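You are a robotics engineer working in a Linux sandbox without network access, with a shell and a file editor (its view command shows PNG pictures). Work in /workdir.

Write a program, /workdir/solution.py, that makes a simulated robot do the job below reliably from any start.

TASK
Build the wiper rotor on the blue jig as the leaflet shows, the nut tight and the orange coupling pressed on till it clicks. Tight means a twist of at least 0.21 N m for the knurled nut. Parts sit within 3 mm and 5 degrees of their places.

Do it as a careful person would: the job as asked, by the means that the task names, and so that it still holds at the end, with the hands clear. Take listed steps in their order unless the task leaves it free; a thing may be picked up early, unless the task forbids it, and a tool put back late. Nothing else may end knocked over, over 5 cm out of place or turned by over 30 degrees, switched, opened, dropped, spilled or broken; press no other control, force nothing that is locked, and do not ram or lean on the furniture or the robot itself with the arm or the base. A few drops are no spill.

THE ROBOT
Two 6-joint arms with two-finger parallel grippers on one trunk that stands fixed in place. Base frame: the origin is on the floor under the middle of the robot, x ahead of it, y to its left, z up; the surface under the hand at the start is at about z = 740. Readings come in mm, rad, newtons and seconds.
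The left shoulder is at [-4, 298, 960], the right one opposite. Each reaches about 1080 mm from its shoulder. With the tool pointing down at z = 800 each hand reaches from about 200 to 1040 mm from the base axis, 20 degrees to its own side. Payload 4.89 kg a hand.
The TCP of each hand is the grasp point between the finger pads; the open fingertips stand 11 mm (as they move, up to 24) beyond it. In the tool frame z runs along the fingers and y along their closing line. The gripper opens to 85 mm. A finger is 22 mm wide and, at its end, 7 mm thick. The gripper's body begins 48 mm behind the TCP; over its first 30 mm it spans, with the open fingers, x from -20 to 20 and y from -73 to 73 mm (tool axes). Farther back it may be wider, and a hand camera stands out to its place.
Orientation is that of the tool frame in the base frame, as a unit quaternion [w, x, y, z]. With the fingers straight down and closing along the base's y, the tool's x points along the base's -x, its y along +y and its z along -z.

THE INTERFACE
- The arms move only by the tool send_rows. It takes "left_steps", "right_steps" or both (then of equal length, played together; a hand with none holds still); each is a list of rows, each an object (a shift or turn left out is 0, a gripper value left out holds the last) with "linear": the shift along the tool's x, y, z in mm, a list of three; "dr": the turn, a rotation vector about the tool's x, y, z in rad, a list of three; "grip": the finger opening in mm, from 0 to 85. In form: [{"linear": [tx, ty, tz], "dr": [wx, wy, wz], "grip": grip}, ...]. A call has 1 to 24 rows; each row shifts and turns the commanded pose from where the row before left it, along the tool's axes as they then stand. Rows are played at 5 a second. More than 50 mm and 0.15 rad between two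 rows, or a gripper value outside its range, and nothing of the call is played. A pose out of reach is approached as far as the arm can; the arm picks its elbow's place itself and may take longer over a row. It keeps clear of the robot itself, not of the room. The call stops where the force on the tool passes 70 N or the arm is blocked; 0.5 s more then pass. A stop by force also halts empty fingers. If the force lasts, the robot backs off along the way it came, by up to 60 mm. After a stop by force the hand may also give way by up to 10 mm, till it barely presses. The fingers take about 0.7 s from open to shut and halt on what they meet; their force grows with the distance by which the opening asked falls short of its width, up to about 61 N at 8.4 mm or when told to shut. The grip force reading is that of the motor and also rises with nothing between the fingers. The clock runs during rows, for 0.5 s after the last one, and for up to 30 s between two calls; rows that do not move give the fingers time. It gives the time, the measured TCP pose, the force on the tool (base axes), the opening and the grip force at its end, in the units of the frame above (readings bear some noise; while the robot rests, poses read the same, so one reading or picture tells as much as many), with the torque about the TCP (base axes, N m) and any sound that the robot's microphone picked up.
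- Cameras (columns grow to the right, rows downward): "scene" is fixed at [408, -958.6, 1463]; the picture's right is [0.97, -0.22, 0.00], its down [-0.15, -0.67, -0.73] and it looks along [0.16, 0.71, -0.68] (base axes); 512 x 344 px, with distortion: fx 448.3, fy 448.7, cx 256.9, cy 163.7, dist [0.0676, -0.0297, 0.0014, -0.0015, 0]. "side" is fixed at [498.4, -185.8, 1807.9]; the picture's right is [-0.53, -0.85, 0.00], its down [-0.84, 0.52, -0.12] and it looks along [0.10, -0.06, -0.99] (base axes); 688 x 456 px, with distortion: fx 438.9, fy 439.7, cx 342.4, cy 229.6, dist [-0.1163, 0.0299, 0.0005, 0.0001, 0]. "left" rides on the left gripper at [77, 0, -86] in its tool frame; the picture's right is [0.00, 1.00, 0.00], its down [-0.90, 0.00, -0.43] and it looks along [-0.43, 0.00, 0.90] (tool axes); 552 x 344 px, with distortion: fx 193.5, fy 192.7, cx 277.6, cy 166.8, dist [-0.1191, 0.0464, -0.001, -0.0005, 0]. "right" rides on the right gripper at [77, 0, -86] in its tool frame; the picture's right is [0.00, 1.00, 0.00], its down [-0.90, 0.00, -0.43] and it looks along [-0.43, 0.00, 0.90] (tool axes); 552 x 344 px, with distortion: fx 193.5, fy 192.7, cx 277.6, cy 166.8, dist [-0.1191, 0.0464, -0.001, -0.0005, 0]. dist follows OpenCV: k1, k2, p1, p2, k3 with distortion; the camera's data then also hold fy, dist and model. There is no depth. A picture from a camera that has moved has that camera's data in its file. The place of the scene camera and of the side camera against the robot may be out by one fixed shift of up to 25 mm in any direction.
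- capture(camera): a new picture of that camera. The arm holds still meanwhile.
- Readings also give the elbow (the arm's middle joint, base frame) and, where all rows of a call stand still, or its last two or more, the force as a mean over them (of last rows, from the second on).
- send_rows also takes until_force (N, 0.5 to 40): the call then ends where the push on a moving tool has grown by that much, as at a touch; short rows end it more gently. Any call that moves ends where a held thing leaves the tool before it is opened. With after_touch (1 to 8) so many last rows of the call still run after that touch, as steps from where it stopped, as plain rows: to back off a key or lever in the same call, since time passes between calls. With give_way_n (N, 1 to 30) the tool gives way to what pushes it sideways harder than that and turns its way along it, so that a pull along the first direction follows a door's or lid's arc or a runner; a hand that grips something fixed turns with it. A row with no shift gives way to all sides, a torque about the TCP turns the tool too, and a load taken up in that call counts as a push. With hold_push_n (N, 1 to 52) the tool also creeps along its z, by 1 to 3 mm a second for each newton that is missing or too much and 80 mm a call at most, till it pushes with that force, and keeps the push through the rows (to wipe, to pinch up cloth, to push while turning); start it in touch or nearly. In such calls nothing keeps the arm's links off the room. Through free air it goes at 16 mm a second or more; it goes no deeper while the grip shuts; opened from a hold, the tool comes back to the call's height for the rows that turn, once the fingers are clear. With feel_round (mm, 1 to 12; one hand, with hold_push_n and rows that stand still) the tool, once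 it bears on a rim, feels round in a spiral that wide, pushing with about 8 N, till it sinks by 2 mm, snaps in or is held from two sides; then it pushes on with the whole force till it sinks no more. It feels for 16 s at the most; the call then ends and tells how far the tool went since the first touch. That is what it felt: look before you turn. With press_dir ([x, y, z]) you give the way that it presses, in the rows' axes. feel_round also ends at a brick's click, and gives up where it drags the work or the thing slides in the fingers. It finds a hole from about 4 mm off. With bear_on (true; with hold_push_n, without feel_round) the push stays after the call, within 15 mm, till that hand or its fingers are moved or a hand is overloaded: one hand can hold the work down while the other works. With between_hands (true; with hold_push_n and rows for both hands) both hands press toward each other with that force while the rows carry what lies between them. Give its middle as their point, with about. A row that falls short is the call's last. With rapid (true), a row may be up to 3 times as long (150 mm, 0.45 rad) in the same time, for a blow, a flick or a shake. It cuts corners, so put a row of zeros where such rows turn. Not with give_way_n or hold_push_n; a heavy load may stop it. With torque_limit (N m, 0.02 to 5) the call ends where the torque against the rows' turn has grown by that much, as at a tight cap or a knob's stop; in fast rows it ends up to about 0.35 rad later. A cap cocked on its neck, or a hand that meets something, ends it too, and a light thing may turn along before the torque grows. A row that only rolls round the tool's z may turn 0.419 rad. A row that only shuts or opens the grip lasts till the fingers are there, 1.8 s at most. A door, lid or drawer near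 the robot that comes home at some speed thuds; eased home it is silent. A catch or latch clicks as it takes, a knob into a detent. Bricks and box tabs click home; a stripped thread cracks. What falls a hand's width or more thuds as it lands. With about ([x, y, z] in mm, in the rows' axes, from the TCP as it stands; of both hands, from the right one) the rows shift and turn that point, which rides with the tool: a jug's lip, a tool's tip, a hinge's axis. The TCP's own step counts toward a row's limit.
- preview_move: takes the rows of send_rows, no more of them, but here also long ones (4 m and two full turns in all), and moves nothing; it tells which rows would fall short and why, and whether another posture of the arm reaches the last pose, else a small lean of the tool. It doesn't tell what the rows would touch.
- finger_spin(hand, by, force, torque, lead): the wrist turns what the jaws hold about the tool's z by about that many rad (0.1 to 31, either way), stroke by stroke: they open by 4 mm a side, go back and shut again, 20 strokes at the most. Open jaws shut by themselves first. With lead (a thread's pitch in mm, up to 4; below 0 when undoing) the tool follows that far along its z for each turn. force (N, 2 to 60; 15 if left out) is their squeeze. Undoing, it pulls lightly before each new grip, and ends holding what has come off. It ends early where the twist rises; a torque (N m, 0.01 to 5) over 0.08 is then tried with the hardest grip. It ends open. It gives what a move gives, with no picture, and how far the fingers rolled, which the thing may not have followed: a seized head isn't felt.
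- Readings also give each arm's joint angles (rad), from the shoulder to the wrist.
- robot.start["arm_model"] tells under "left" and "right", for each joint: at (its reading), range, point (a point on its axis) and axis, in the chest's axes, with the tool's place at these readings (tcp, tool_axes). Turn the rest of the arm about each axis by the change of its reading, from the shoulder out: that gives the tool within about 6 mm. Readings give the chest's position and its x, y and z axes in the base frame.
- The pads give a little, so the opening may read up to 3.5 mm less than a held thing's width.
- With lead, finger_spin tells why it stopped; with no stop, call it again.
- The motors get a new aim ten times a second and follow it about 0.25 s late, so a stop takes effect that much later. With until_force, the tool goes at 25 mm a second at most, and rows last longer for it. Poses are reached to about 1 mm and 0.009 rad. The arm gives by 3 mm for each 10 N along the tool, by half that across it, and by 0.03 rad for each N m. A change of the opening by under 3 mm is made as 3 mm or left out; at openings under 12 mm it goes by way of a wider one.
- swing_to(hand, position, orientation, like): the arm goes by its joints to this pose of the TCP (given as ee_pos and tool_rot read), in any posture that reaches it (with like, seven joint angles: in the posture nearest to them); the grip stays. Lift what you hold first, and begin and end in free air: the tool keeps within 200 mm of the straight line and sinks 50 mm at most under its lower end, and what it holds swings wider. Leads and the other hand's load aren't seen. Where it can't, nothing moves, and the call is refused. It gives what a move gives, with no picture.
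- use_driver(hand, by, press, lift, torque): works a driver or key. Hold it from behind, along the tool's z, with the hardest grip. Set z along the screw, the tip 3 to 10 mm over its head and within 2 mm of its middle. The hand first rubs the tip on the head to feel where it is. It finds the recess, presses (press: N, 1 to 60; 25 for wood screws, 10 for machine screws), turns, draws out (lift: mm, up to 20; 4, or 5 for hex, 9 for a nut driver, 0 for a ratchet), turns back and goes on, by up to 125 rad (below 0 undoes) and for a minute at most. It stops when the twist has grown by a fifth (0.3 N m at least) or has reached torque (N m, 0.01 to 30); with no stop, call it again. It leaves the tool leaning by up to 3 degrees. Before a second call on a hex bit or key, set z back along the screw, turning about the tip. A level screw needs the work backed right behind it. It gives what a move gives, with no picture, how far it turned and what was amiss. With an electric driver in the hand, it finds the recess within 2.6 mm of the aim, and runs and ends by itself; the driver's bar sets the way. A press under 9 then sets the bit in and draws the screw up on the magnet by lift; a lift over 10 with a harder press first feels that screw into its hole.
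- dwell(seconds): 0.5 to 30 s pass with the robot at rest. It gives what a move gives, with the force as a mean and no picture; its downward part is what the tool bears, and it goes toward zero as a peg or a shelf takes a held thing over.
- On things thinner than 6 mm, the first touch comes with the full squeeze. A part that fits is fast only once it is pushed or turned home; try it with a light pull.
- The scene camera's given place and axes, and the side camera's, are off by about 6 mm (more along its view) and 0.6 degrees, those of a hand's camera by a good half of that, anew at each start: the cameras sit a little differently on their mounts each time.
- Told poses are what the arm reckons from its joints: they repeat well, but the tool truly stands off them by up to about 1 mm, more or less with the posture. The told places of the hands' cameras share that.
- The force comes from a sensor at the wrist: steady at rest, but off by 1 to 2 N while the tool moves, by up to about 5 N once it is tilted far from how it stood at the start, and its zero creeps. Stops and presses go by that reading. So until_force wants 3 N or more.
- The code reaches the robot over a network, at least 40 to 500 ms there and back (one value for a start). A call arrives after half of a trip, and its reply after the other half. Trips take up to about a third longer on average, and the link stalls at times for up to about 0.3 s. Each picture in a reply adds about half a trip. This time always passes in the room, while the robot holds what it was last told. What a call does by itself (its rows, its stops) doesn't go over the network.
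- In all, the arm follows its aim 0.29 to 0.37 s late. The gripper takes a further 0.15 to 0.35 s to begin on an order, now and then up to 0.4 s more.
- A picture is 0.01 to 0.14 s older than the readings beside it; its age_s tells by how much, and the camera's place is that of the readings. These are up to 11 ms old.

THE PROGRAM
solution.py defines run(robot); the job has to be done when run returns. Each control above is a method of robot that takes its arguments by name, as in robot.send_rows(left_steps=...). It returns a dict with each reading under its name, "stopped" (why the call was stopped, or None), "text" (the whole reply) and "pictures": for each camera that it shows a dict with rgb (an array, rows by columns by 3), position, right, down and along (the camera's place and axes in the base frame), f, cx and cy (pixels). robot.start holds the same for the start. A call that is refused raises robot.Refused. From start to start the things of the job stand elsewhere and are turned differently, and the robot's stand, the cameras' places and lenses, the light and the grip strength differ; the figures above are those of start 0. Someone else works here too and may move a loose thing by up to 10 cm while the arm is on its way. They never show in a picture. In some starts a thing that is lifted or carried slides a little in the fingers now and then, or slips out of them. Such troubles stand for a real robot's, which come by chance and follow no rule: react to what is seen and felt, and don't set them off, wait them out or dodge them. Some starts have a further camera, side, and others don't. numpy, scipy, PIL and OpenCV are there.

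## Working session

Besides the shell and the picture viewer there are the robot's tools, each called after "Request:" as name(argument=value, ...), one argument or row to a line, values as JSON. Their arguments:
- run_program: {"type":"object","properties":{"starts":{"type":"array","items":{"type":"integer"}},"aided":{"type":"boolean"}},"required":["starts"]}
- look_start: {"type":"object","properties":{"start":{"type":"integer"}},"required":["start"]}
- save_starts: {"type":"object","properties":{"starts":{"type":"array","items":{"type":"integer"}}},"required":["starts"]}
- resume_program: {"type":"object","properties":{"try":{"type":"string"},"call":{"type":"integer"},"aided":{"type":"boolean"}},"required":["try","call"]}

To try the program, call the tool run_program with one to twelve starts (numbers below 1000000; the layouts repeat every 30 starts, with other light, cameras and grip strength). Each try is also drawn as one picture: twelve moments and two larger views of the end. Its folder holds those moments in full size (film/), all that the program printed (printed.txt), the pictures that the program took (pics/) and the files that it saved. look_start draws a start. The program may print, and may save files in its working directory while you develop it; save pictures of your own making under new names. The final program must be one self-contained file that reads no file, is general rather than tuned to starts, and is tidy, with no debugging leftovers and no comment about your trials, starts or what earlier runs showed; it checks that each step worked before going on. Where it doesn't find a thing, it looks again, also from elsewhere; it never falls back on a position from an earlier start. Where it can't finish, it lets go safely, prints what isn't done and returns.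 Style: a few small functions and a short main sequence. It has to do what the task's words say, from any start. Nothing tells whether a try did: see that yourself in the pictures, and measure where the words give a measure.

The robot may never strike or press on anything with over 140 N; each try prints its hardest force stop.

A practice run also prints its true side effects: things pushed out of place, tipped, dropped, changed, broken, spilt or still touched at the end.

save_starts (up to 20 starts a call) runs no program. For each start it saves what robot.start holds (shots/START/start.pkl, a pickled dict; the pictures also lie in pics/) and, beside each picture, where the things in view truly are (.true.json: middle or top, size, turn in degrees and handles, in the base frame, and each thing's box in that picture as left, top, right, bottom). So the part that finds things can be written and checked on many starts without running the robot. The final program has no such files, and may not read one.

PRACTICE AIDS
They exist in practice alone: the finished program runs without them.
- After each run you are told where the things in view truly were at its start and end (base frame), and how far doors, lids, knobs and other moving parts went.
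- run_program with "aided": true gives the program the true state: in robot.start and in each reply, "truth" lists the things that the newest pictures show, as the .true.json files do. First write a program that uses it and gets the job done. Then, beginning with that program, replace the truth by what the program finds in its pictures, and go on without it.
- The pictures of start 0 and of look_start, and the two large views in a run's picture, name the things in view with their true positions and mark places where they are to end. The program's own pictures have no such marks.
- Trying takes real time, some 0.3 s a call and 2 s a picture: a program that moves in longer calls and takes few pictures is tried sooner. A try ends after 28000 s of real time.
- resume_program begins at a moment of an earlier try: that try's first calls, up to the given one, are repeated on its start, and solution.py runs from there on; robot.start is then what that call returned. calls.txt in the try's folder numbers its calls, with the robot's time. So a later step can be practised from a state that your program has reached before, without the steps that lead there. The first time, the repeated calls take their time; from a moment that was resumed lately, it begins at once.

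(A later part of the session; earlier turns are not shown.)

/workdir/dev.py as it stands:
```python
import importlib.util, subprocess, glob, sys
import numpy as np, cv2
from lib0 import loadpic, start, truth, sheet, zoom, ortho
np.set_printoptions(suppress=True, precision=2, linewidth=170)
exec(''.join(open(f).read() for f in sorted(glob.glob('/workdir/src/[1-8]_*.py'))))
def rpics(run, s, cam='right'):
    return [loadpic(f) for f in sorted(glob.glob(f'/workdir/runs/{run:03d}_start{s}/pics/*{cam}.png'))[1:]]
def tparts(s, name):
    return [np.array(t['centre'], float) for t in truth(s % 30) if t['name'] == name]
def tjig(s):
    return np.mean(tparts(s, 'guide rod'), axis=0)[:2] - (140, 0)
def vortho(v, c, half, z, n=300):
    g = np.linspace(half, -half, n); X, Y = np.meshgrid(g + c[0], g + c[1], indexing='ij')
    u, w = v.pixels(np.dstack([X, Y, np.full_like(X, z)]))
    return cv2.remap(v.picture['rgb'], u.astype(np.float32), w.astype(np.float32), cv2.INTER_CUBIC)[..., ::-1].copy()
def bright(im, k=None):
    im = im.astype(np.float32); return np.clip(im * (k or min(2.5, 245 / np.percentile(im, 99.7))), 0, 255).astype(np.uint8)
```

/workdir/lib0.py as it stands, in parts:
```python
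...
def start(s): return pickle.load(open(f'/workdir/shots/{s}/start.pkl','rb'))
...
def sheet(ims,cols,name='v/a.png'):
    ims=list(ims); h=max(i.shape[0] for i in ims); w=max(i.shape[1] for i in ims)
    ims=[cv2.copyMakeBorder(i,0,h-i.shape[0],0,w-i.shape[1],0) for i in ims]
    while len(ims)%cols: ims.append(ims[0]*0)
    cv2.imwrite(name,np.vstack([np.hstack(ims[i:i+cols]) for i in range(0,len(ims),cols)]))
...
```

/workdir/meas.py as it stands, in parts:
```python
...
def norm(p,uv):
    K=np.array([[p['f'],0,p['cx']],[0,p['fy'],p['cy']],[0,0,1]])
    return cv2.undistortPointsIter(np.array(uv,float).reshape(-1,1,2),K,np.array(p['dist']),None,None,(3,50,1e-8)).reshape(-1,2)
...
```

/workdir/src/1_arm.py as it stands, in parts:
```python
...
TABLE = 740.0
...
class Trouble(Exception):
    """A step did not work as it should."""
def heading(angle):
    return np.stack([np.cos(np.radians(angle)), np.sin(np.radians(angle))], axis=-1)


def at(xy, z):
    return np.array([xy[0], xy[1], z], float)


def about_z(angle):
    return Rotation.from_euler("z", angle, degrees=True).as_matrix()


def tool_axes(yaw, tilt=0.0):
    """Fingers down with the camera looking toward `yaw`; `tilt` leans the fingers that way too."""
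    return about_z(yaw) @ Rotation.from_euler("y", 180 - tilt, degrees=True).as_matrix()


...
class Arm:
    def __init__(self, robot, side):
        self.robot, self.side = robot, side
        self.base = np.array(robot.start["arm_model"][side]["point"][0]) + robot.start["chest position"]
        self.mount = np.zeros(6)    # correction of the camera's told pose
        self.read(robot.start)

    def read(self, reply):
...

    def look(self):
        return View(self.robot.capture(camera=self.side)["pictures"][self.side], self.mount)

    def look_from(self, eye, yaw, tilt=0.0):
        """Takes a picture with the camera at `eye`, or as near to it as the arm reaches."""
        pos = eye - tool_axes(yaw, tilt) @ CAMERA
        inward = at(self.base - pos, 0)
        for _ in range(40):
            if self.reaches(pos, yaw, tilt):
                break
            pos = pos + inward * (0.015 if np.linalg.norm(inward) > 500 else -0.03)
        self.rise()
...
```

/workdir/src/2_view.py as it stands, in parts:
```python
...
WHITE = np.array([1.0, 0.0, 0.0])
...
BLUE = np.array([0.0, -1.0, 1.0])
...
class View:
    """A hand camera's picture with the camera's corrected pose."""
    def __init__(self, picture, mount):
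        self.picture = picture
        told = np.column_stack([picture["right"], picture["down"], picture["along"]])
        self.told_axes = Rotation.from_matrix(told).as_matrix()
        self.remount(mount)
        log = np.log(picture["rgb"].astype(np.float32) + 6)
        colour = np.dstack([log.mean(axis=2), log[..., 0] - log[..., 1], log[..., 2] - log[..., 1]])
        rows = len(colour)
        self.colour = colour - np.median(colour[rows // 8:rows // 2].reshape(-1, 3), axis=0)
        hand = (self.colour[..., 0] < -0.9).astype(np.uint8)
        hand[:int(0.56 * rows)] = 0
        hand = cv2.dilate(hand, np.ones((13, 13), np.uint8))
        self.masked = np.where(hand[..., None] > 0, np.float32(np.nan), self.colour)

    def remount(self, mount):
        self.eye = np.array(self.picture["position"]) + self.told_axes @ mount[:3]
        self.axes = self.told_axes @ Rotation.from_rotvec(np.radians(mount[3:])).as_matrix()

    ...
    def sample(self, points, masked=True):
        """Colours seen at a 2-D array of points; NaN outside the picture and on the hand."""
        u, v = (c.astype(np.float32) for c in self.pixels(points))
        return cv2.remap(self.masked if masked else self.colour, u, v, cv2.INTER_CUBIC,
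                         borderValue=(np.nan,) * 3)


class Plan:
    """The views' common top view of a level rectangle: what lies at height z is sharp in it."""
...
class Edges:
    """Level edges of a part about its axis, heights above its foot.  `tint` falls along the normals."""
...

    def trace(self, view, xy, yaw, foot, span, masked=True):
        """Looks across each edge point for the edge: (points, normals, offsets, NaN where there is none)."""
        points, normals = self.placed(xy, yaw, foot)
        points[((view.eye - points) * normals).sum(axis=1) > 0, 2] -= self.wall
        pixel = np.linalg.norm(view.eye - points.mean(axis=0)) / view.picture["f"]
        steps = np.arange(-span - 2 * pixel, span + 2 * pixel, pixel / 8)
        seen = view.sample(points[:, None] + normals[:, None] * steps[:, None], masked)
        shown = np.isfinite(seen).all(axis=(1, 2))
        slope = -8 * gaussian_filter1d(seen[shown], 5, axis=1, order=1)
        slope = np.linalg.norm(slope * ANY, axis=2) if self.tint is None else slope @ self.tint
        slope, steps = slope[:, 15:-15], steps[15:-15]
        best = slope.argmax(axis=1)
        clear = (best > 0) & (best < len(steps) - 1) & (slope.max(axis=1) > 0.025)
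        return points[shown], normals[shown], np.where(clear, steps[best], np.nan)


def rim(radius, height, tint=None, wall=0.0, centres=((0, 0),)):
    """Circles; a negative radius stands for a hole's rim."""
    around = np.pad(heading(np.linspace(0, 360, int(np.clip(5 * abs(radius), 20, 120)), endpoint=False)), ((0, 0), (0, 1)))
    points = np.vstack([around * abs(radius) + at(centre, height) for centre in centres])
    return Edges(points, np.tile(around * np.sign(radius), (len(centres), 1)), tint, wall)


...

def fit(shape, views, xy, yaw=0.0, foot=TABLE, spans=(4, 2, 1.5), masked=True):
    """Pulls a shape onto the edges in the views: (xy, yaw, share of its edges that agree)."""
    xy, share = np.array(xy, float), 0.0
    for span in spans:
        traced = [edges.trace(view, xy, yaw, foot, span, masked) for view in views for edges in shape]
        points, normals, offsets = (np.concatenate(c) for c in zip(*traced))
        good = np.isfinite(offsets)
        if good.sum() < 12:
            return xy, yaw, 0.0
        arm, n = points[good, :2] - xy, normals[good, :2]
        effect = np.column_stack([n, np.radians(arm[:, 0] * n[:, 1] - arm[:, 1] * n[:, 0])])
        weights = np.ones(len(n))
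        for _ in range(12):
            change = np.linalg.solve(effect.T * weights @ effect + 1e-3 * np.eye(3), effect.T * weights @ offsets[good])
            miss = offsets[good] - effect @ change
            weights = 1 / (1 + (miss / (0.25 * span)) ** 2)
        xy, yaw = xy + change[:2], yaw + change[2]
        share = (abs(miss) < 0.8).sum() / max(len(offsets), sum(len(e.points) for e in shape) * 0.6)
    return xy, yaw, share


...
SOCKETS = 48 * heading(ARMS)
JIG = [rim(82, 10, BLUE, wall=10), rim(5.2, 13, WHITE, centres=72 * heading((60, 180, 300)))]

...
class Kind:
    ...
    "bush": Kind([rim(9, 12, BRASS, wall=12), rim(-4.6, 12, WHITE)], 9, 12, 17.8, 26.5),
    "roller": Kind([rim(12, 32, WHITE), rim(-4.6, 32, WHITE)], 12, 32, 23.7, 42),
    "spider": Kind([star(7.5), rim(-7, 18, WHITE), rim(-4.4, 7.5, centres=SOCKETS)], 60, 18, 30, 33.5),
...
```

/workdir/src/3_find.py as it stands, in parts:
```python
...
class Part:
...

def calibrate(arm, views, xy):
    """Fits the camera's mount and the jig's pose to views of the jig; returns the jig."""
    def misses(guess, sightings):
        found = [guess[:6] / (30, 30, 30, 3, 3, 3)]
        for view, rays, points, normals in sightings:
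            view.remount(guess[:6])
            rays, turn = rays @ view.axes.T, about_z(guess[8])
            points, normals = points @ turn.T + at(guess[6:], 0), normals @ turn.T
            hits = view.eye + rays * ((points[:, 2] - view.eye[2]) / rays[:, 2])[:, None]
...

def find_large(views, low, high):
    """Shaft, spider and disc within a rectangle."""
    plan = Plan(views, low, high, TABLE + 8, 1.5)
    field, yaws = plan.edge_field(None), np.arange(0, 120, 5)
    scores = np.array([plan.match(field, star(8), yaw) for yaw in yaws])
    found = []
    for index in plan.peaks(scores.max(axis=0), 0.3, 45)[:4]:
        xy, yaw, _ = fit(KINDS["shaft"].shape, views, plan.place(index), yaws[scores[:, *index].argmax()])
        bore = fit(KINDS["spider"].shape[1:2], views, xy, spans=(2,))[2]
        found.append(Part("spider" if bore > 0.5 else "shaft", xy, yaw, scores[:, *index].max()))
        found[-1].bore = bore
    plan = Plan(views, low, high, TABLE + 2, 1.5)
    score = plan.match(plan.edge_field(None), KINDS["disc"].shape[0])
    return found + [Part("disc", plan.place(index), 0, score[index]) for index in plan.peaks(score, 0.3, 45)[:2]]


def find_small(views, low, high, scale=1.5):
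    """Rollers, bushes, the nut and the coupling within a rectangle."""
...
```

```bash
cd /workdir
python3 - <<'EOF'
import re
s=open('/workdir/src/2_view.py').read()
s=s.replace('''    def remount(self, mount):
        self.eye = np.array(self.picture["position"]) + self.told_axes @ mount[:3]''','''    def remount(self, mount):
        self.eye = self.told_eye + self.told_axes @ mount[:3]''')
s=s.replace('''        told = np.column_stack([picture["right"], picture["down"], picture["along"]])
        self.told_axes = Rotation.from_matrix(told).as_matrix()
''','''        told = np.column_stack([picture["right"], picture["down"], picture["along"]])
        self.told_eye, self.told_axes = np.array(picture["position"]), Rotation.from_matrix(told).as_matrix()
''')
s=s.replace('''JIG = [rim(82, 10, BLUE, wall=10), rim(5.2, 13, WHITE, centres=72 * heading((60, 180, 300)))]''',
'''JIG = [rim(81.1, 6.5, BLUE, wall=np.nan), rim(5.6, 12.3, WHITE, centres=70 * heading((60, 180, 300)))]''')
s=s.replace('''def fit(shape''','''def pads():
    """The open finger pads' outline, with the TCP at the origin and the tool upright."""
    lines = [((-11, 44.5, -9.1), (-11, 48, -9.1), (-1, 0, 0), 5),
             ((-8, 41.4, -9.1), (8, 41.8, -9.1), (0, -1, 0), 10),
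             ((11, 43.1, -5.1), (11, 43.0, 21.9), (0.44, -0.9, 0), 12)]
    points, normals = (np.vstack(c) for c in zip(*[(np.linspace(a, b, n), [out] * n) for a, b, out, n in lines]))
    return Edges(*(np.vstack([c, c * (1, -1, 1)]) for c in (points, normals)), -WHITE)


def fit(shape''')
s=s.replace('''        pixel = np.linalg.norm(view.eye - points.mean(axis=0)) / view.picture["f"]''','''        pixel = np.linalg.norm(view.eye - at(xy, foot + self.points[0, 2])) / view.picture["f"]''')
open('/workdir/src/2_view.py','w').write(s)
EOF
cat >> t6.py <<'EOF'
pickle.dump(Ms,open('mounts60.pkl','wb'))
O=np.array([(v.remount(m),pads().trace(v,(0,0),0,0,2.5,False)[2])[1] for v,m in zip(V,Ms)])
print(np.nanmedian(O,0).reshape(2,-1)); print(np.nanstd(O,0).reshape(2,-1)); print(np.nanstd(np.nanmedian(O,1)))
EOF
python3 t6.py | tail -9
```

```text
1 [ 4.26  0.66  1.15 -0.07  0.1   0.07] [ 5.19  0.88  0.64 -0.54  0.05 -0.03]
6 [-3.74  2.04  3.36 -0.03  0.06  0.08] [-2.42  3.77  2.14  0.29  0.06 -0.28]
11 [ 2.18 -1.08 -2.78  0.    0.15  0.15] [ 2.21  0.02 -4.04 -0.14  0.46 -0.01]
[85.2, 85.2, 85.1, 85.3, 85.2, 85.2, 85.2, 85.1, 85.3, 85.2]
[[-0.6  -0.97 -0.15 -0.03 -0.03 -0.33 -0.28 -0.22 -0.2  -0.15 -0.12  0.   -0.02 -0.23 -0.61 -0.23 -0.22 -0.2  -0.23 -0.2  -0.24 -0.2  -0.2  -0.2  -0.21 -0.2  -0.25]
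 [-0.53 -0.93 -0.16  0.04  0.03 -0.31 -0.24 -0.22 -0.27 -0.17 -0.12 -0.12 -0.19 -0.4  -0.74 -0.23 -0.27 -0.24 -0.24 -0.24 -0.23 -0.16 -0.2  -0.16 -0.19 -0.18 -0.26]]
[[0.27 0.68 0.91 0.42 0.48 0.23 0.25 0.23 0.41 0.34 0.26 0.35 0.31 0.23 0.4  0.46 0.37 0.4  0.33 0.33 0.58 0.56 0.47 0.46 0.56 0.39 0.57]
 [0.44 0.65 1.16 0.48 0.45 0.46 0.19 0.19 0.18 0.21 0.34 0.33 0.47 0.41 0.59 0.47 0.36 0.37 0.16 0.17 0.26 0.2  0.32 0.19 0.11 0.13 0.12]]
0.05480591800143896
```

```bash
cd /workdir && python3 - <<'EOF'
s=open('/workdir/src/2_view.py').read()
a=s.index('    lines = [((-11, 44.5'); b=s.index('    points, normals = (np.vstack(c) for c in zip(*[(np.linspace')
s=s[:a]+'''    lines = [((-11, 46.9, -9.1), (-11, 48.4, -9.1), (-1, 0, 0), 6),
             ((-8, 41.7, -9.1), (5, 41.8, -9.1), (0, -1, 0), 10),
             ((11, 43.3, -5.1), (11, 43.2, 21.9), (0.44, -0.9, 0), 12)]
'''+s[b:]
s=s.replace('''        points[((view.eye - points) * normals).sum(axis=1) > 0, 2] -= self.wall
''','''        points[((view.eye - points) * normals).sum(axis=1) > 0, 2] -= self.wall
        points, normals = points[np.isfinite(points[:, 2])], normals[np.isfinite(points[:, 2])]
''')
open('/workdir/src/2_view.py','w').write(s)
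EOF
python3 t6.py | tail -5
```

```text
 [ 0.03  0.04  0.05  0.04  0.03 -0.   -0.01  0.05  0.01 -0.01 -0.01  0.02  0.03  0.03 -0.07 -0.17 -0.06 -0.07 -0.05 -0.05 -0.06 -0.02  0.   -0.01  0.03 -0.    0.02
  -0.07]]
[[0.34 0.41 0.41 0.32 0.47 0.47 0.23 0.23 0.35 0.37 0.36 0.34 0.25 0.36 0.4  0.3  0.47 0.38 0.39 0.34 0.32 0.32 0.55 0.31 0.46 0.48 0.4  0.63]
 [0.43 0.48 0.5  0.42 0.45 0.38 0.34 0.2  0.19 0.2  0.17 0.21 0.35 0.44 0.35 0.4  0.34 0.36 0.15 0.15 0.33 0.25 0.19 0.32 0.18 0.12 0.13 0.32]]
0.05752939187590584
```

```bash
cd /workdir && python3 - <<'EOF'
s=open('/workdir/src/1_arm.py').read()
s=s.replace('''        self.mount = np.zeros(6)    # correction of the camera's told pose
''','''        self.mount = np.zeros(6)    # correction of the camera's told pose
        self.seats = []             # the camera's told pose in the tool frame, at each picture
''')
s=s.replace('''    def look(self):
        return View(self.robot.capture(camera=self.side)["pictures"][self.side], self.mount)
''','''    def look(self):
        view = View(self.robot.capture(camera=self.side)["pictures"][self.side], self.mount)
        self.seats.append(self.axes.T @ np.column_stack([view.told_eye - self.pos, view.told_axes]))
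        return view

    def from_hand(self, views, tilt=0.0):
        """What stays the same in the views, with the TCP as the origin and the tool at yaw 0."""
        eye, right, down, along = (tool_axes(0, tilt) @ np.mean(self.seats, axis=0)).T
        rgb = np.median([view.picture["rgb"] for view in views], axis=0)
        return View(dict(views[0].picture, rgb=rgb, position=eye, right=right, down=down, along=along), self.mount)
''')
open('/workdir/src/1_arm.py','w').write(s)
s=open('/workdir/src/3_find.py').read()
a=s.index('def calibrate'); b=s.index('def find_large')
s=s[:a]+'''def calibrate(arm, views, jig=None):
    """Fits the camera's mount to the open fingers in the views, and to the jig if that is given."""
    def misses(guess):
        found = [guess[:6] / (8, 8, 16, 0.8, 0.8, 0.8)]
        for view, rays, points, normals in sightings:
            view.remount(guess[:6])
            rays = rays @ view.axes.T
            if view is not hand:
                points, normals = points @ about_z(guess[8]).T + at(guess[6:], 0), normals @ about_z(guess[8]).T
            hits = view.eye + rays * ((points[:, 2] - view.eye[2]) / rays[:, 2])[:, None]
            found.append(((hits - points) * normals).sum(axis=1) * (3 if view is hand else 1))
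        return np.concatenate(found)

    def sight(view, edges, xy, yaw, foot, span):
        view.remount(guess[:6])
        points, normals, offsets = edges.trace(view, xy, yaw, foot, span, masked=view is not hand)
        good, turn = np.isfinite(offsets), about_z(yaw)
        rays = (points + normals * offsets[:, None] - view.eye) @ view.axes
        return view, rays[good], (points[good] - at(xy, 0)) @ turn, normals[good] @ turn

    hand = arm.from_hand(views)
    guess = np.concatenate([arm.mount, at(jig.xy, jig.yaw) if jig else np.zeros(3)])
    for span in (11, 6, 4, 2.5, 2):
        sightings = [sight(hand, pads(), (0, 0), 0, 0, span)]
        sightings += [sight(view, edges, guess[6:8], guess[8], TABLE, span)
                      for view in views if jig for edges in JIG[:1 if span > 5 else 2]]
        result = least_squares(misses, guess, loss="soft_l1", f_scale=span / 4)
        guess = result.x
    if len(result.fun) < (300 if jig else 40) or np.median(abs(result.fun)) > 0.9:
        raise Trouble("the hand camera could not be calibrated")
    arm.mount = guess[:6]
    arm.quality = np.median(abs(result.fun))
    for view in views:
        view.remount(arm.mount)
    if jig:
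        jig.xy, jig.yaw = guess[6:8], guess[8]


'''+s[b:]
open('/workdir/src/3_find.py','w').write(s)
s=open('/workdir/src/2_view.py').read()
s=s.replace('''Kind([rim(12, 32, WHITE), rim(-4.6, 32, WHITE)]''','''Kind([rim(12, 30.5, WHITE), rim(-4.6, 30.5, WHITE)]''')
open('/workdir/src/2_view.py','w').write(s)
EOF
cat >> dev.py <<'EOF'
class FakeArm(Arm):
    def __init__(self):
        self.mount=np.zeros(6); p=np.radians(25.48); al=np.array([-np.sin(p),0,np.cos(p)]); r=np.array([0,1.,0])
        self.seats=[np.column_stack([[76.87,0,-85.86],r,np.cross(al,r),al])]
def setup(run,s,n=8):
    arm=FakeArm(); V=[View(p,arm.mount) for p in rpics(run,s)]
    jig=Part('jig',tjig(s)+(3,-5)); calibrate(arm,V[:n],jig)
    for v in V: v.remount(arm.mount)
    return arm,V,jig
def planimg(plan):
    c=np.nan_to_num(plan.colour); L,a,b=c[...,0],c[...,1],c[...,2]; g=L-(a+b)/3
    return np.clip(np.exp(np.dstack([g+b,g,g+a]))*120,0,255).astype(np.uint8)[::-1,::-1].copy()
EOF
cat > t8.py <<'EOF'
from dev import *
import time
ims=[]
for s in (0,1,6,11):
    t=time.time(); arm,V,jig=setup(14,s); print(s,arm.mount,round(arm.quality,2),jig.xy-tjig(s),round(jig.yaw,2),round(time.time()-t,1))
    a2=FakeArm(); calibrate(a2,[View(v.picture,a2.mount) for v in V[:3]]); print('  fingers only',a2.mount,round(a2.quality,2))
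    low,high=jig.xy+(-320,-500),jig.xy+(260,480)
    t=time.time(); L=find_large(V,low,high); S=find_small(V,low,high); print(round(time.time()-t,1))
    for p in L: print('  ',p.name,p.xy,round(p.yaw,1),round(p.score,2),round(getattr(p,'bore',0),2))
    for name,tn in (('roller','wiper roller'),('bush','thrust bush'),('nut',0),('coupling',0)):
        T=np.array(tparts(s,tn))[:,:2] if tn else np.zeros((1,2))
        print('  ',name,[(int(np.linalg.norm(T-p.xy,axis=1).min()),round(float(p.score),2) if name=='roller' else p.score) if tn and np.linalg.norm(T-p.xy,axis=1).min()<10 else (np.round(p.xy-jig.xy).astype(int).tolist(),np.round(p.score,2).tolist()) for p in S if p.name==name])
    ims.append(planimg(Plan(V,low,high,TABLE+7,1.2)))
sheet(ims,2)
EOF
python3 t8.py
```

```text
0 [ 2.91 -1.51 -4.66 -0.19  0.26  0.14] 0.38 [-0.5   0.54] 0.06 0.8
  fingers only [ 3.08 -1.   -3.93  0.01  0.12  0.1 ] 0.27
3.2
   shaft [680.34  19.69] 117.4 0.84 0.22
   shaft [561.25 -99.85] 4.6 0.79 0.2
   shaft [ 914.92 -323.57] 60.1 0.34 0.09
   shaft [ 817.19 -298.44] 91.3 0.31 0.0
   disc [829.   -60.96] 0 0.64 0
   roller [(0, 0.97), (1, 0.96), (1, 0.96), (1, 0.96), (0, 0.96), (1, 0.96), (1, 0.95), (0, 0.95), (0, 0.95), ([-60, 286], 0.6299999952316284), ([-65, 211], 0.4699999988079071), ([-26, 247], 0.4000000059604645)]
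   bush [(0, (18, 16)), (0, (16, 16)), (0, (18, 18))]
   nut [([102, -339], [34, 32])]
   coupling [([-93, -35], [29, 27])]
1 [ 3.81 -0.53  1.95 -0.66  0.33  0.11] 0.39 [-0.79  0.8 ] -0.06 0.8Traceback (most recent call last):
  File "/workdir/t8.py", line 6, in <module>
    a2=FakeArm(); calibrate(a2,[View(v.picture,a2.mount) for v in V[:3]]); print('  fingers only',a2.mount,round(a2.quality,2))
                  ~~~~~~~~~^^^^^^^^^^^^^^^^^^^^^^^^^^^^^^^^^^^^^^^^^^^^^^
  File "<string>", line 418, in calibrate
dev.Trouble: the hand camera could not be calibrated
```

View /workdir/v/a.png

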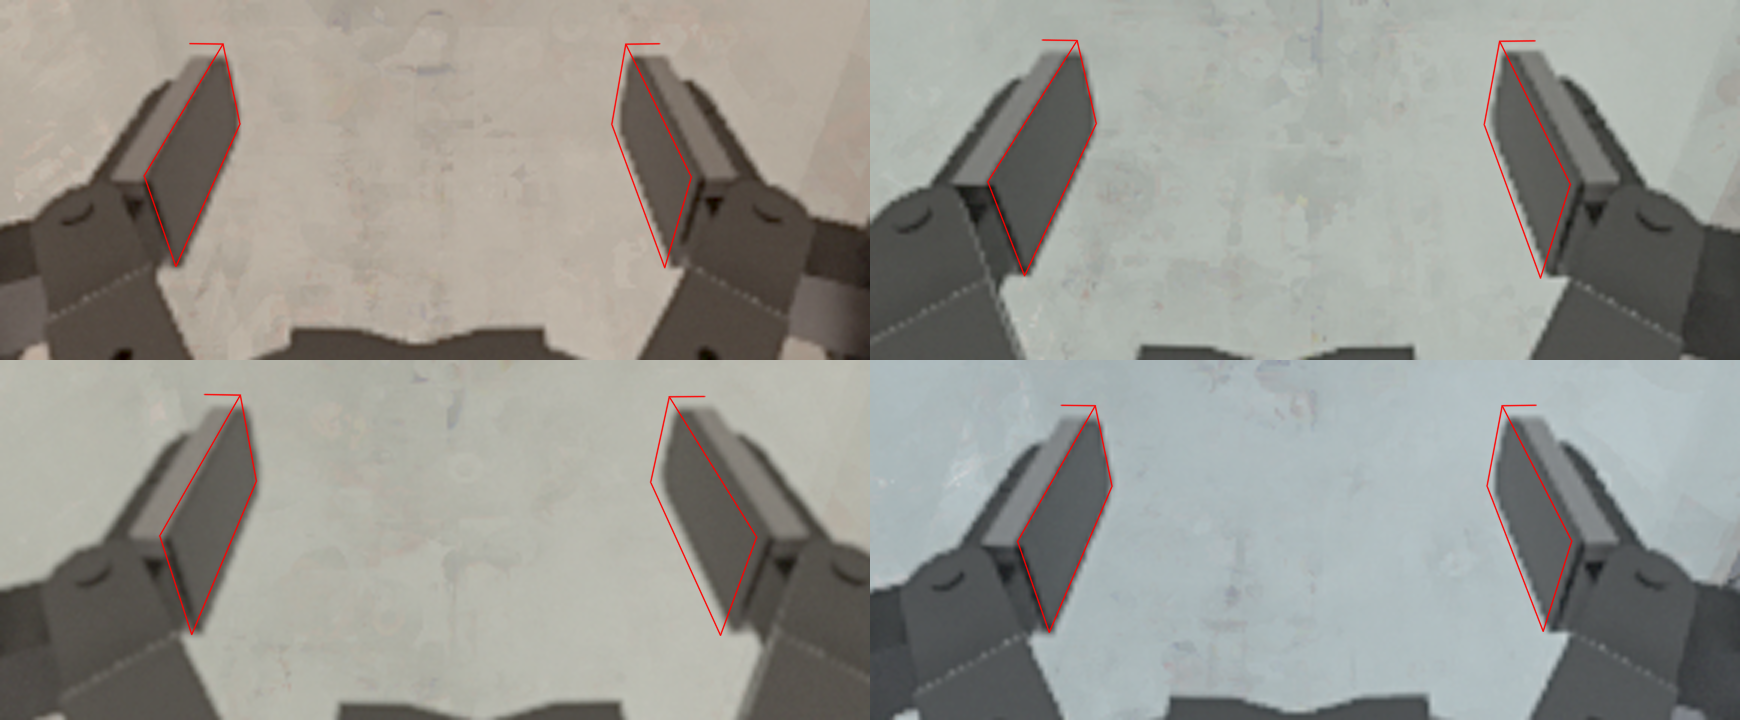

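```bash
cd /workdir && cat > t9.py <<'EOF'
from dev import *
import pickle
Ms=pickle.load(open('mounts60.pkl','rb')); D=[]
for i,(s,side) in enumerate([(s,side) for s in range(30) for side in ('left','right')]):
    a=FakeArm()
    try: calibrate(a,[View(start(s)['pictures'][side],a.mount)]); d=a.mount-Ms[i]; D.append(d); 
    except Trouble: print(s,side,'fail',Ms[i]); continue
    if abs(d[:3]).max()>1.2: print(s,side,d,a.quality,Ms[i])
print(np.std(D,0),np.mean(D,0))
V=[View(p,np.zeros(6)) for p in rpics(14,1)]
for n in (1,2,3,4,5,8):
    a=FakeArm()
    try: calibrate(a,[View(v.picture,a.mount) for v in V[:n]]); print(n,a.mount,a.quality)
    except Trouble: print(n,'fail')
EOF
python3 t9.py
```

```text
0 left fail [ 2.77  1.91  3.45  0.04  0.03 -0.3 ]
0 right fail [ 3.09 -0.74 -3.82 -0.01  0.12  0.27]
1 left fail [ 0.95  2.45  2.09 -0.02  0.07  0.2 ]
1 right [ 2.6   1.26  0.26  0.86 -0.88  0.75] 0.5218257804886428 [ 4.26  0.66  1.15 -0.07  0.1   0.07]
2 left fail [ 2.95 -0.41 -0.63 -0.01  0.01 -0.08]
2 right fail [ 2.84  1.01 -2.5  -0.1   0.01  0.06]
3 left [ 5.73 -1.07  0.77 -1.01 -2.02  1.38] 0.640414954517298 [ 0.28 -0.41 -6.32 -0.02 -0.03 -0.14]
3 right [-5.19 -1.86  6.98  1.3   0.1  -3.96] 0.8766923594317789 [ 1.18 -2.48 -0.58  0.02  0.08  0.01]
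5 left [ 1.33  4.53 -3.26  2.22 -1.09 -0.66] 0.3469844197064757 [ 1.44 -4.08  2.16  0.07  0.    0.08]
5 right fail [-1.13  0.4  -4.27 -0.08  0.19  0.12]
6 left fail [ 2.02 -2.45  3.73  0.08  0.09  0.01]
6 right fail [-3.74  2.04  3.36 -0.03  0.06  0.08]
7 right fail [ 1.8   3.23 -1.27 -0.06 -0.02 -0.03]
8 right [ 6.71  0.89 -1.36 -0.26 -2.25  2.08] 0.7168807379785385 [-0.4   4.14  2.95 -0.01  0.04 -0.1 ]
9 right [ 2.2  -2.14  0.81 -1.24 -0.79  0.51] 0.3671817719750621 [-1.49  1.12 -3.79 -0.1  -0.01  0.24]
10 left fail [-0.75  3.98  4.74 -0.11  0.11  0.01]
10 right fail [ 3.54  1.77  3.39 -0.02  0.19  0.08]
11 left fail [ 1.81 -3.41 -2.52  0.12  0.02 -0.22]
11 right fail [ 2.18 -1.08 -2.78  0.    0.15  0.15]
12 right fail [-0.85  0.45 -6.27 -0.06  0.14  0.16]
13 left fail [0.43 0.16 3.21 0.12 0.13 0.26]
13 right fail [-0.38 -1.05 -0.39  0.03 -0.08  0.25]
14 left fail [-0.98 -1.32 -1.18  0.04  0.03 -0.21]
14 right fail [ 2.23 -2.68 -4.84  0.05  0.16  0.19]
15 left fail [ 2.82 -2.64 -4.34 -0.02  0.06 -0.23]
15 right fail [ 0.2   1.65 -7.85 -0.12  0.05  0.04]
16 right fail [-0.54  0.26  1.12  0.06  0.04  0.15]
17 right fail [-1.58  3.92 -0.62 -0.08  0.    0.2 ]
18 left fail [-1.19  0.4   3.64  0.03 -0.06 -0.05]
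18 right fail [-1.29  0.62  6.29  0.    0.02 -0.11]
19 left fail [-0.87  2.02 -0.82 -0.09  0.14  0.5 ]
19 right [ 1.39 -0.6   0.1  -0.3  -0.49  0.27] 0.42658242813942465 [ 2.02  0.57 -3.77 -0.05  0.05  0.2 ]
20 left fail [-0.77 -0.67 -7.08 -0.08  0.16  0.13]
20 right [-1.21  0.74 -0.29  0.42  0.49 -0.25] 0.2238306595285806 [-4.66 -0.93  3.2   0.09 -0.13 -0.37]
21 left fail [ 1.19  2.12 -4.6  -0.12  0.08 -0.29]
21 right [-1.37  0.21  0.    0.11  0.57 -0.17] 0.296024226195545 [ 1.25  0.51 -3.97 -0.03  0.07 -0.34]
22 left fail [-0.46  2.1   3.02  0.   -0.08 -0.13]
22 right fail [ 2.32 -0.18  5.49  0.06  0.14  0.  ]
23 left fail [-1.51  1.5   4.85  0.01 -0.03 -0.06]
24 left fail [-1.9  -1.92  1.06  0.08  0.08  0.01]
24 right fail [-0.85  1.47  8.1  -0.02  0.06 -0.17]
25 left fail [-1.83 -0.41 -2.85 -0.09 -0.05 -0.12]
25 right fail [ 3.98 -0.19  4.07  0.01 -0.03 -0.51]
26 right fail [ 2.17 -1.35  3.72  0.02  0.01 -0.16]
27 right fail [-1.74 -1.01 -1.68 -0.01  0.06 -0.  ]
28 left fail [1.07 0.25 4.46 0.03 0.05 0.07]
28 right fail [ 2.41  1.33 10.95  0.12 -0.1  -0.35]
[2.39 1.26 1.68 0.68 0.75 1.03] [ 0.4   0.3   0.17  0.21 -0.22 -0.04]
1 fail
2 fail
3 fail
4 fail
5 fail
8 fail
```

```bash
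cd /workdir && python3 - <<'EOF'
s=open('/workdir/src/2_view.py').read()
s=s.replace('''    def trace(self, view''','''    def contrast(self, view, shifts, gap=1.0):
        """How sharply the edges stand out in a view when they are moved by each of the shifts."""
        inside, outside = (view.sample(self.points + shifts[:, None] + side * self.normals, masked=False)
                           for side in (-gap, gap))
        return np.tanh(2 * np.nan_to_num(inside - outside) @ self.tint).mean(axis=1)

    def trace(self, view''')
s=s.replace('''def pads():''','''def grid(*axes):
    return np.stack(np.meshgrid(*axes, indexing="ij"), axis=-1).reshape(-1, len(axes))


def pads():''')
open('/workdir/src/2_view.py','w').write(s)
s=open('/workdir/src/3_find.py').read()
s=s.replace('''    guess = np.concatenate([arm.mount, at(jig.xy, jig.yaw) if jig else np.zeros(3)])
    for span in (11, 6, 4, 2.5, 2):
        sightings = [sight(hand, pads(), (0, 0), 0, 0, span)]
''','''    hand.remount(np.zeros(6))
    shifts = grid(np.arange(-10, 10.1), np.arange(-8, 8.1), np.arange(-14, 14.1, 2))
    shift = shifts[pads().contrast(hand, shifts).argmax()]
    guess = np.concatenate([-shift @ hand.axes, np.zeros(3), at(jig.xy, jig.yaw) if jig else np.zeros(3)])
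    for span in (11, 6, 4, 2.5, 2):
        sightings = [sight(hand, pads(), (0, 0), 0, 0, 1.5)]
''').replace("guess[:6] / (8, 8, 16, 0.8, 0.8, 0.8)","guess[:6] / (8, 8, 16, 0.3, 0.3, 0.3)")
open('/workdir/src/3_find.py','w').write(s)
EOF
python3 t9.py; python3 t8.py
```

```text
0 right [ 1.77  0.21 -0.28 -0.14 -0.49  0.72] 0.572661968952012 [ 3.09 -0.74 -3.82 -0.01  0.12  0.27]
3 left [ 1.99  0.48 -0.12 -0.05 -0.59  0.68] 0.5029066612972204 [ 0.28 -0.41 -6.32 -0.02 -0.03 -0.14]
14 left [-2.82  0.32  0.18 -0.09  1.03 -0.83] 0.42006592490944905 [-0.98 -1.32 -1.18  0.04  0.03 -0.21]
18 left [ 1.52 -1.2  -5.72 -0.04  0.16 -0.08] 0.3416778819407036 [-1.19  0.4   3.64  0.03 -0.06 -0.05]
28 right [  2.75  -1.45 -10.49   0.     0.59   0.39] 0.23951968026671722 [ 2.41  1.33 10.95  0.12 -0.1  -0.35]
[0.73 0.3  1.53 0.1  0.22 0.22] [ 0.09  0.01 -0.25 -0.01  0.03  0.01]
1 [ 4.54  0.65  1.55 -0.13 -0.06  0.08] 0.28499354647435304
2 [ 4.51  0.68  1.42 -0.1  -0.04  0.07] 0.17475112087506517
3 [ 4.5   0.72  1.22 -0.07 -0.03  0.07] 0.2216732950740678
4 [ 4.5   0.65  1.21 -0.09 -0.02  0.09] 0.24750546689040576
5 [ 4.6   0.66  1.23 -0.07 -0.06  0.11] 0.24542063349249138
8 [ 4.53  0.61  1.29 -0.1  -0.02  0.11] 0.2000166097303686
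0 [ 2.91 -1.51 -4.66 -0.19  0.26  0.14] 0.38 [-0.51  0.54] 0.06 0.8
  fingers only [ 3.26 -1.03 -4.08 -0.04  0.08  0.21] 0.37
3.1
   shaft [680.35  19.66] -2.6 0.84 0.23
   shaft [561.25 -99.84] 4.6 0.79 0.2
   shaft [ 914.97 -323.57] 60.2 0.34 0.07
   shaft [ 817.21 -298.38] 91.3 0.31 0.0
   disc [828.99 -60.96] 0 0.64 0
   roller [(0, 0.97), (1, 0.96), (1, 0.96), (1, 0.96), (0, 0.96), (1, 0.96), (1, 0.95), (0, 0.95), (0, 0.95), ([-60, 286], 0.6299999952316284), ([-65, 211], 0.4699999988079071), ([-26, 247], 0.4000000059604645)]
   bush [(0, (18, 16)), (0, (16, 16)), (0, (18, 18))]
   nut [([102, -339], [34, 32])]
   coupling [([-93, -35], [30, 27])]
1 [ 3.75 -0.48  2.13 -0.65  0.33  0.11] 0.4 [-0.7   0.64] -11.78 0.9
  fingers only [ 4.5   0.72  1.22 -0.07 -0.03  0.07] 0.22
2.7
   shaft [539.79 -11.5 ] 70.5 0.75 0.16
   shaft [757.93 131.02] 66.6 0.68 0.16
   disc [698.8  -12.36] 0 0.68 0
   roller [(1, 0.98), (1, 0.97), (1, 0.97), (1, 0.96), (1, 0.96), (0, 0.96), (1, 0.95), (1, 0.95), (2, 0.94), ([126, 317], 0.4699999988079071), ([-56, 145], 0.46000000834465027)]
   bush [(0, (16, 16)), (0, (17, 16)), (1, (18, 16))]
   nut [([79, -222], [33, 32])]
   coupling [([98, -327], [34, 33])]
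6 [-4.62  2.21  4.09  0.09  0.34 -0.24] 0.44 [0.98 1.05] -6.51 0.8
  fingers only [-4.19  2.28  3.72  0.04  0.25  0.01] 0.27
2.8
   shaft [ 634.7  -109.35] 29.9 0.71 0.27
   shaft [648.58 105.13] 59.4 0.66 0.1
   shaft [ 893.94 -242.42] 87.8 0.33 0.09
   shaft [1002.33 -147.79] 30.2 0.32 0.13
   disc [861.48  28.55] 0 0.56 0
   roller [(1, 0.97), (1, 0.95), (0, 0.95), (1, 0.95), (2, 0.94), (1, 0.94), (0, 0.93), (1, 0.92), (2, 0.9), ([-197, 288], 0.44999998807907104)]
   bush [(0, (16, 15)), (0, (16, 15)), (1, (16, 15))]
   nut [([-35, 93], [32, 32])]
   coupling [([-176, -93], [32, 29])]
11 [ 0.99 -1.67 -2.31 -0.31  0.67  0.01] 0.38 [-0.01  0.39] 0.12 0.8
  fingers only [ 1.98 -1.08 -2.83  0.01  0.29  0.17] 0.34
3.0
   shaft [615.66  45.7 ] 44.1 0.66 0.25
   shaft [416.09   5.81] 36.1 0.56 0.17
   shaft [ 611.58 -396.16] 48.9 0.31 0.0
   shaft [ 526.06 -394.5 ] 0.0 0.31 0.0
   disc [ 595.49 -157.61] 0 0.82 0
   roller [(1, 0.97), (0, 0.97), (1, 0.96), (0, 0.96), (1, 0.96), (1, 0.96), (1, 0.95), (1, 0.95), (2, 0.94)]
   bush [(1, (16, 16)), (0, (17, 15)), (1, (18, 15))]
   nut [([-65, -132], [33, 32])]
   coupling [([108, -264], [33, 32])]
```

View /workdir/v/a.png

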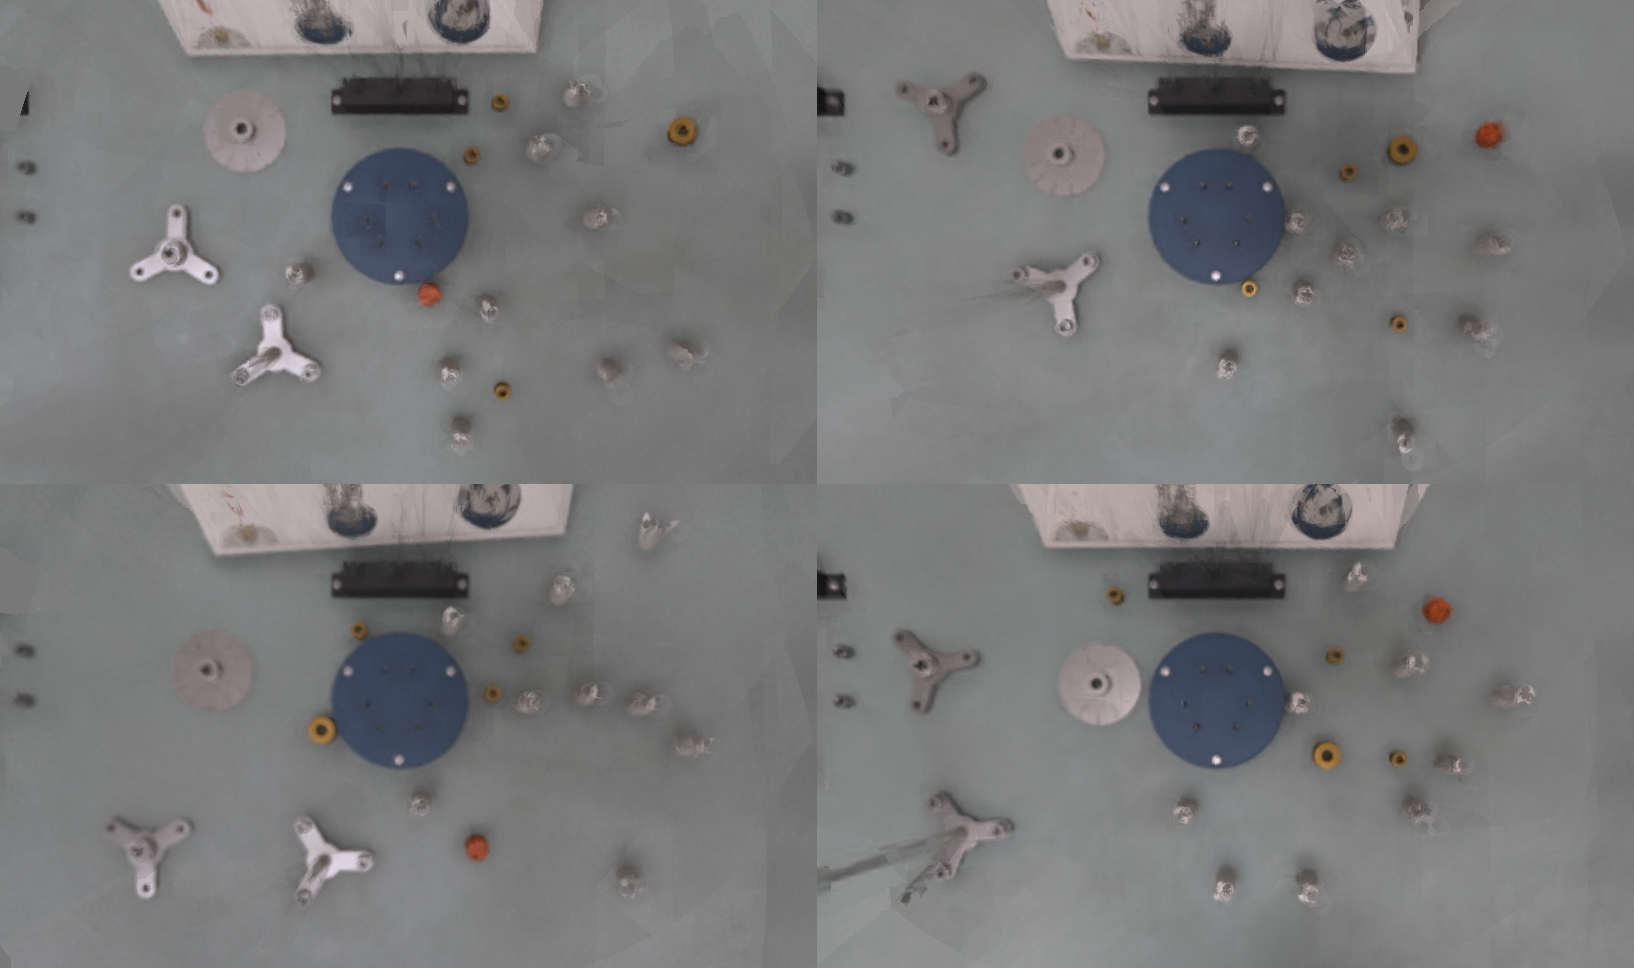

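```bash
cd /workdir
for r in 011 012; do sed -n '/^def run/,$p' runs/${r}_start11/solution.py; cut -c1-210 runs/${r}_start11/printed.txt | tail -22; done
```

```text
def run(robot):
    A=Arm(robot,'right')
    pick(A,[616.6,47],773.5,43.7,44,18,985); put(A,J,975,900,0,985); A.look(); A.grip(44); A.z(985); A.look()
    pick(A,[595.1,-156.8],769,0,44,18,985); put(A,J,970,900,0,985); A.look(); A.grip(44); A.z(985); A.look()
    pick(A,[509.4,-431.3],765.5,0,46,22,985); put(A,J,966,900,0,985); A.look()
    for i in range(3):
        A.take(robot.finger_spin(hand='right',by=12,force=15,torque=0.3,lead=1.75)); A.pr('spin'); A.look()
down [616.   47.4 772.9] F [0.3 0.2 0. ] T [-0.09, 0.02, 0.02] w 43.6 0.0 t 342.3  
grip [616.   47.4 773. ] F [-0.7  0.4  1.4] T [-0.06, 0.13, 0.06] w 30.0 37.7 t 344.4  
hover [ 574.7 -299.8  974.7] F [ 0.3  0.5 -1.8] T [-0.13, 0.03, 0.01] w 30.0 38.1 t 350.7  
in [ 575.  -299.7  908.8] F [-0.1  1.1 -1.4] T [-0.21, -0.09, 0.0] w 30.0 37.9 t 355.7 stopped in row 19 (right hand): the force on the tool changed by as mu 
down [ 595.3 -156.5  768.9] F [-0.5  0.5  0.6] T [-0.13, -0.1, -0.01] w 44.4 0.0 t 366.7  
grip [ 595.3 -156.6  768.9] F [-0.3  0.8  0.6] T [-0.17, -0.12, 0.01] w 28.0 33.5 t 368.7  
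hover [ 575.6 -299.5  970.1] F [ 0.4  1.1 -1.1] T [-0.21, 0.05, 0.0] w 28.0 33.7 t 374.2  
in [ 576.1 -299.7  922.9] F [0.2 0.4 0.7] T [-0.15, -0.04, 0.03] w 28.0 33.2 t 378.3 stopped in row 15 (right hand): the force on the tool changed by as mu 
down [ 509.3 -431.7  765.4] F [0.4 0.5 0.7] T [-0.13, 0.02, 0.01] w 47.2 0.0 t 388.9  
grip [ 509.3 -431.6  765.4] F [0.3 0.8 0.9] T [-0.17, 0.0, 0.01] w 32.0 32.8 t 390.9  
hover [ 574.9 -299.4  966.1] F [ 0.2  0.9 -0.7] T [-0.17, 0.0, 0.01] w 32.0 33.3 t 398.2  
in [ 575.8 -299.5  943.2] F [-0.6  1.   0.8] T [-0.18, -0.07, 0.01] w 32.0 32.7 t 400.9 stopped in row 8 (right hand): the force on the tool changed by as muc 
spin [ 574.9 -300.1  940.8] F [ 0.1  1.4 -0.2] T [-0.25, -0.02, 0.01] w 48.0 0.0 t 444.9  ['fingers rolled: 12.008', 'strokes: 5']
spin [ 575.2 -299.7  938.4] F [0.5 0.7 0.2] T [-0.16, 0.03, 0.01] w 48.0 0.0 t 498.2  ['fingers rolled: 12.008', 'strokes: 5']
spin [ 575.5 -299.8  936.3] F [-0.3  0.   0.6] T [-0.06, -0.05, -0.02] w 48.0 0.1 t 551.4  ['fingers rolled: 12.008', 'strokes: 5']
def run(robot):
    A=Arm(robot,'right')
    for i in range(4):
        A.take(robot.finger_spin(hand='right',by=20,force=15,torque=0.3,lead=2.5)); A.pr('spin'); A.look()
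        if A.r['stopped'] or 'twist' in A.r['text']: break
    print(A.r['text'][-600:]); print(A.r.keys())
    A.z(985)
    pick(A,[682,-562.6],768,0,40,16,985); put(A,J,970,900,0,985); A.look()
    for f in (15,25,35,40):
        A.z(A.p[2]-15,step=2,until_force=f); A.pr('press'); A.look()
    A.grip(40); A.z(985); A.look(); robot.capture(camera='scene')
right_tool_rot: [0.01, -0.214, 0.977, -0.003]
right_ft_force: [-0.7, 0.7, 0.4]
right_mean force: [-0.68, 0.73, 0.61]
right_ft_torque: [-0.15, -0.13, -0.01]
right_grip_width: 48.4
right_grip_force: 0.0
right_joint angles: [-0.026, 0.169, 0.0, 1.944, 2.135, 1.573, -0.456]
right_elbow: [132.0, -414.9, 1379.1]
chest position: [0.1, 0.2, 960.0]
chest axes: [[1.0, 0.0, 0.0], [0.0, 1.0, 0.0], [0.0, 0.0, 1.0]]
fingers rolled: 1.815
strokes: 3
stopped: the twist at the wrist rose to the torque asked for
dict_keys(['stopped', 'text', 'time', 'left_ee_pos', 'left_tool_rot', 'left_ft_force', 'left_mean force', 'left_ft_torque', 'left_grip_width', 'left_grip_force', 'left_joint angles', 'left_elbow', 'right_ee_pos
down [ 682.3 -562.7  767.8] F [-0.2  1.1  0.2] T [-0.18, -0.07, 0.01] w 40.4 0.1 t 586.7  
grip [ 682.3 -562.7  767.9] F [-0.3  1.   0.3] T [-0.15, -0.11, 0.01] w 25.6 31.7 t 588.8  
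hover [ 575.  -300.7  970. ] F [-0.4  0.5  0.5] T [-0.13, -0.1, -0.02] w 25.6 30.9 t 594.9  
in [ 575.3 -299.6  952.5] F [-0.1  0.5 -1.1] T [-0.07, -0.12, -0.01] w 25.6 31.8 t 597.3 stopped in row 7 (right hand): the force on the tool changed by as muc 
press [ 575.4 -299.6  952. ] F [ 0.3  0.9 -1.4] T [-0.16, -0.16, -0.02] w 25.6 31.3 t 599.6 stopped in row 6 (right hand): the force on the tool changed by as muc 
press [ 575.7 -299.8  946.9] F [-3.9  1.1 21.9] T [-0.15, -0.11, -0.01] w 25.6 31.8 t 602.3  ['heard: snap']
press [ 576.  -299.8  942.4] F [-8.   0.4 47.4] T [-0.19, 0.2, 0.02] w 25.6 31.5 t 605.1  
press [ 576.1 -299.9  942.5] F [-4.3  0.4  2.2] T [-0.1, 0.06, -0.01] w 25.6 30.9 t 607.5 stopped in row 7 (right hand): the force on the tool passed its limit  ['stops so far: 1, the hardest at 75 N']
```

```bash
cd /workdir && python3 - <<'EOF'
from dev import *
for n in ('thrust bush','wiper roller'):
    print(n,sorted((round(float(np.linalg.norm(c[:2]-tjig(s))),1),s) for s in range(30) for c in tparts(s,n))[:10])
print([ (s,len(tparts(s,'wiper roller')),len(tparts(s,'thrust bush'))) for s in range(30) if len(tparts(s,'wiper roller'))+len(tparts(s,'thrust bush'))<12])
print(sorted((round(float(np.linalg.norm(c[:2]-(60,-420)))),s,(c[:2]-tjig(s)).tolist()) for s in range(30) for n in ('thrust bush','wiper roller') for c in tparts(s,n))[-16:])
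print(sorted((round(float(np.linalg.norm(c[:2]-(60,-420)))),s) for s in range(30) for n in ('thrust bush','wiper roller') for c in tparts(s,n))[:6])
print([tuple(tjig(s).astype(int).tolist()) for s in range(30)])
EOF
```

```text
thrust bush [(92.0, 9), (93.3, 13), (94.0, 26), (94.4, 1), (97.2, 6), (98.2, 9), (106.1, 17), (107.8, 14), (109.3, 27), (109.4, 26)]
wiper roller [(93.2, 25), (93.5, 13), (94.3, 1), (94.3, 21), (95.0, 11), (95.5, 28), (95.8, 3), (96.0, 1), (97.3, 2), (98.4, 27)]
[]
[(811, 18, [142.0, -143.0]), (812, 0, [146.0, -211.0]), (817, 27, [140.0, -260.0]), (821, 29, [148.0, -284.0]), (822, 29, [87.0, 161.0]), (829, 26, [40.0, -418.0]), (837, 6, [69.0, -145.0]), (857, 2, [139.0, 126.0]), (866, 25, [180.0, -308.0]), (870, 26, [96.0, -93.0]), (873, 6, [93.0, -61.0]), (886, 26, [94.0, -1.0]), (891, 6, [84.0, 49.0]), (895, 6, [130.0, -192.0]), (912, 26, [147.0, -236.0]), (964, 6, [196.0, -298.0])]
[(298, 11), (308, 1), (319, 11), (324, 14), (337, 17), (358, 5)]
[(725, -250), (625, -200), (725, -250), (625, -300), (675, -200), (625, -200), (825, -200), (625, -200), (675, -200), (675, -200), (675, -200), (575, -300), (625, -200), (675, -200), (575, -250), (675, -200), (725, -200), (625, -200), (725, -200), (725, -300), (675, -300), (675, -200), (625, -200), (675, -200), (725, -200), (725, -300), (825, -200), (725, -300), (625, -200), (725, -250)]
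```

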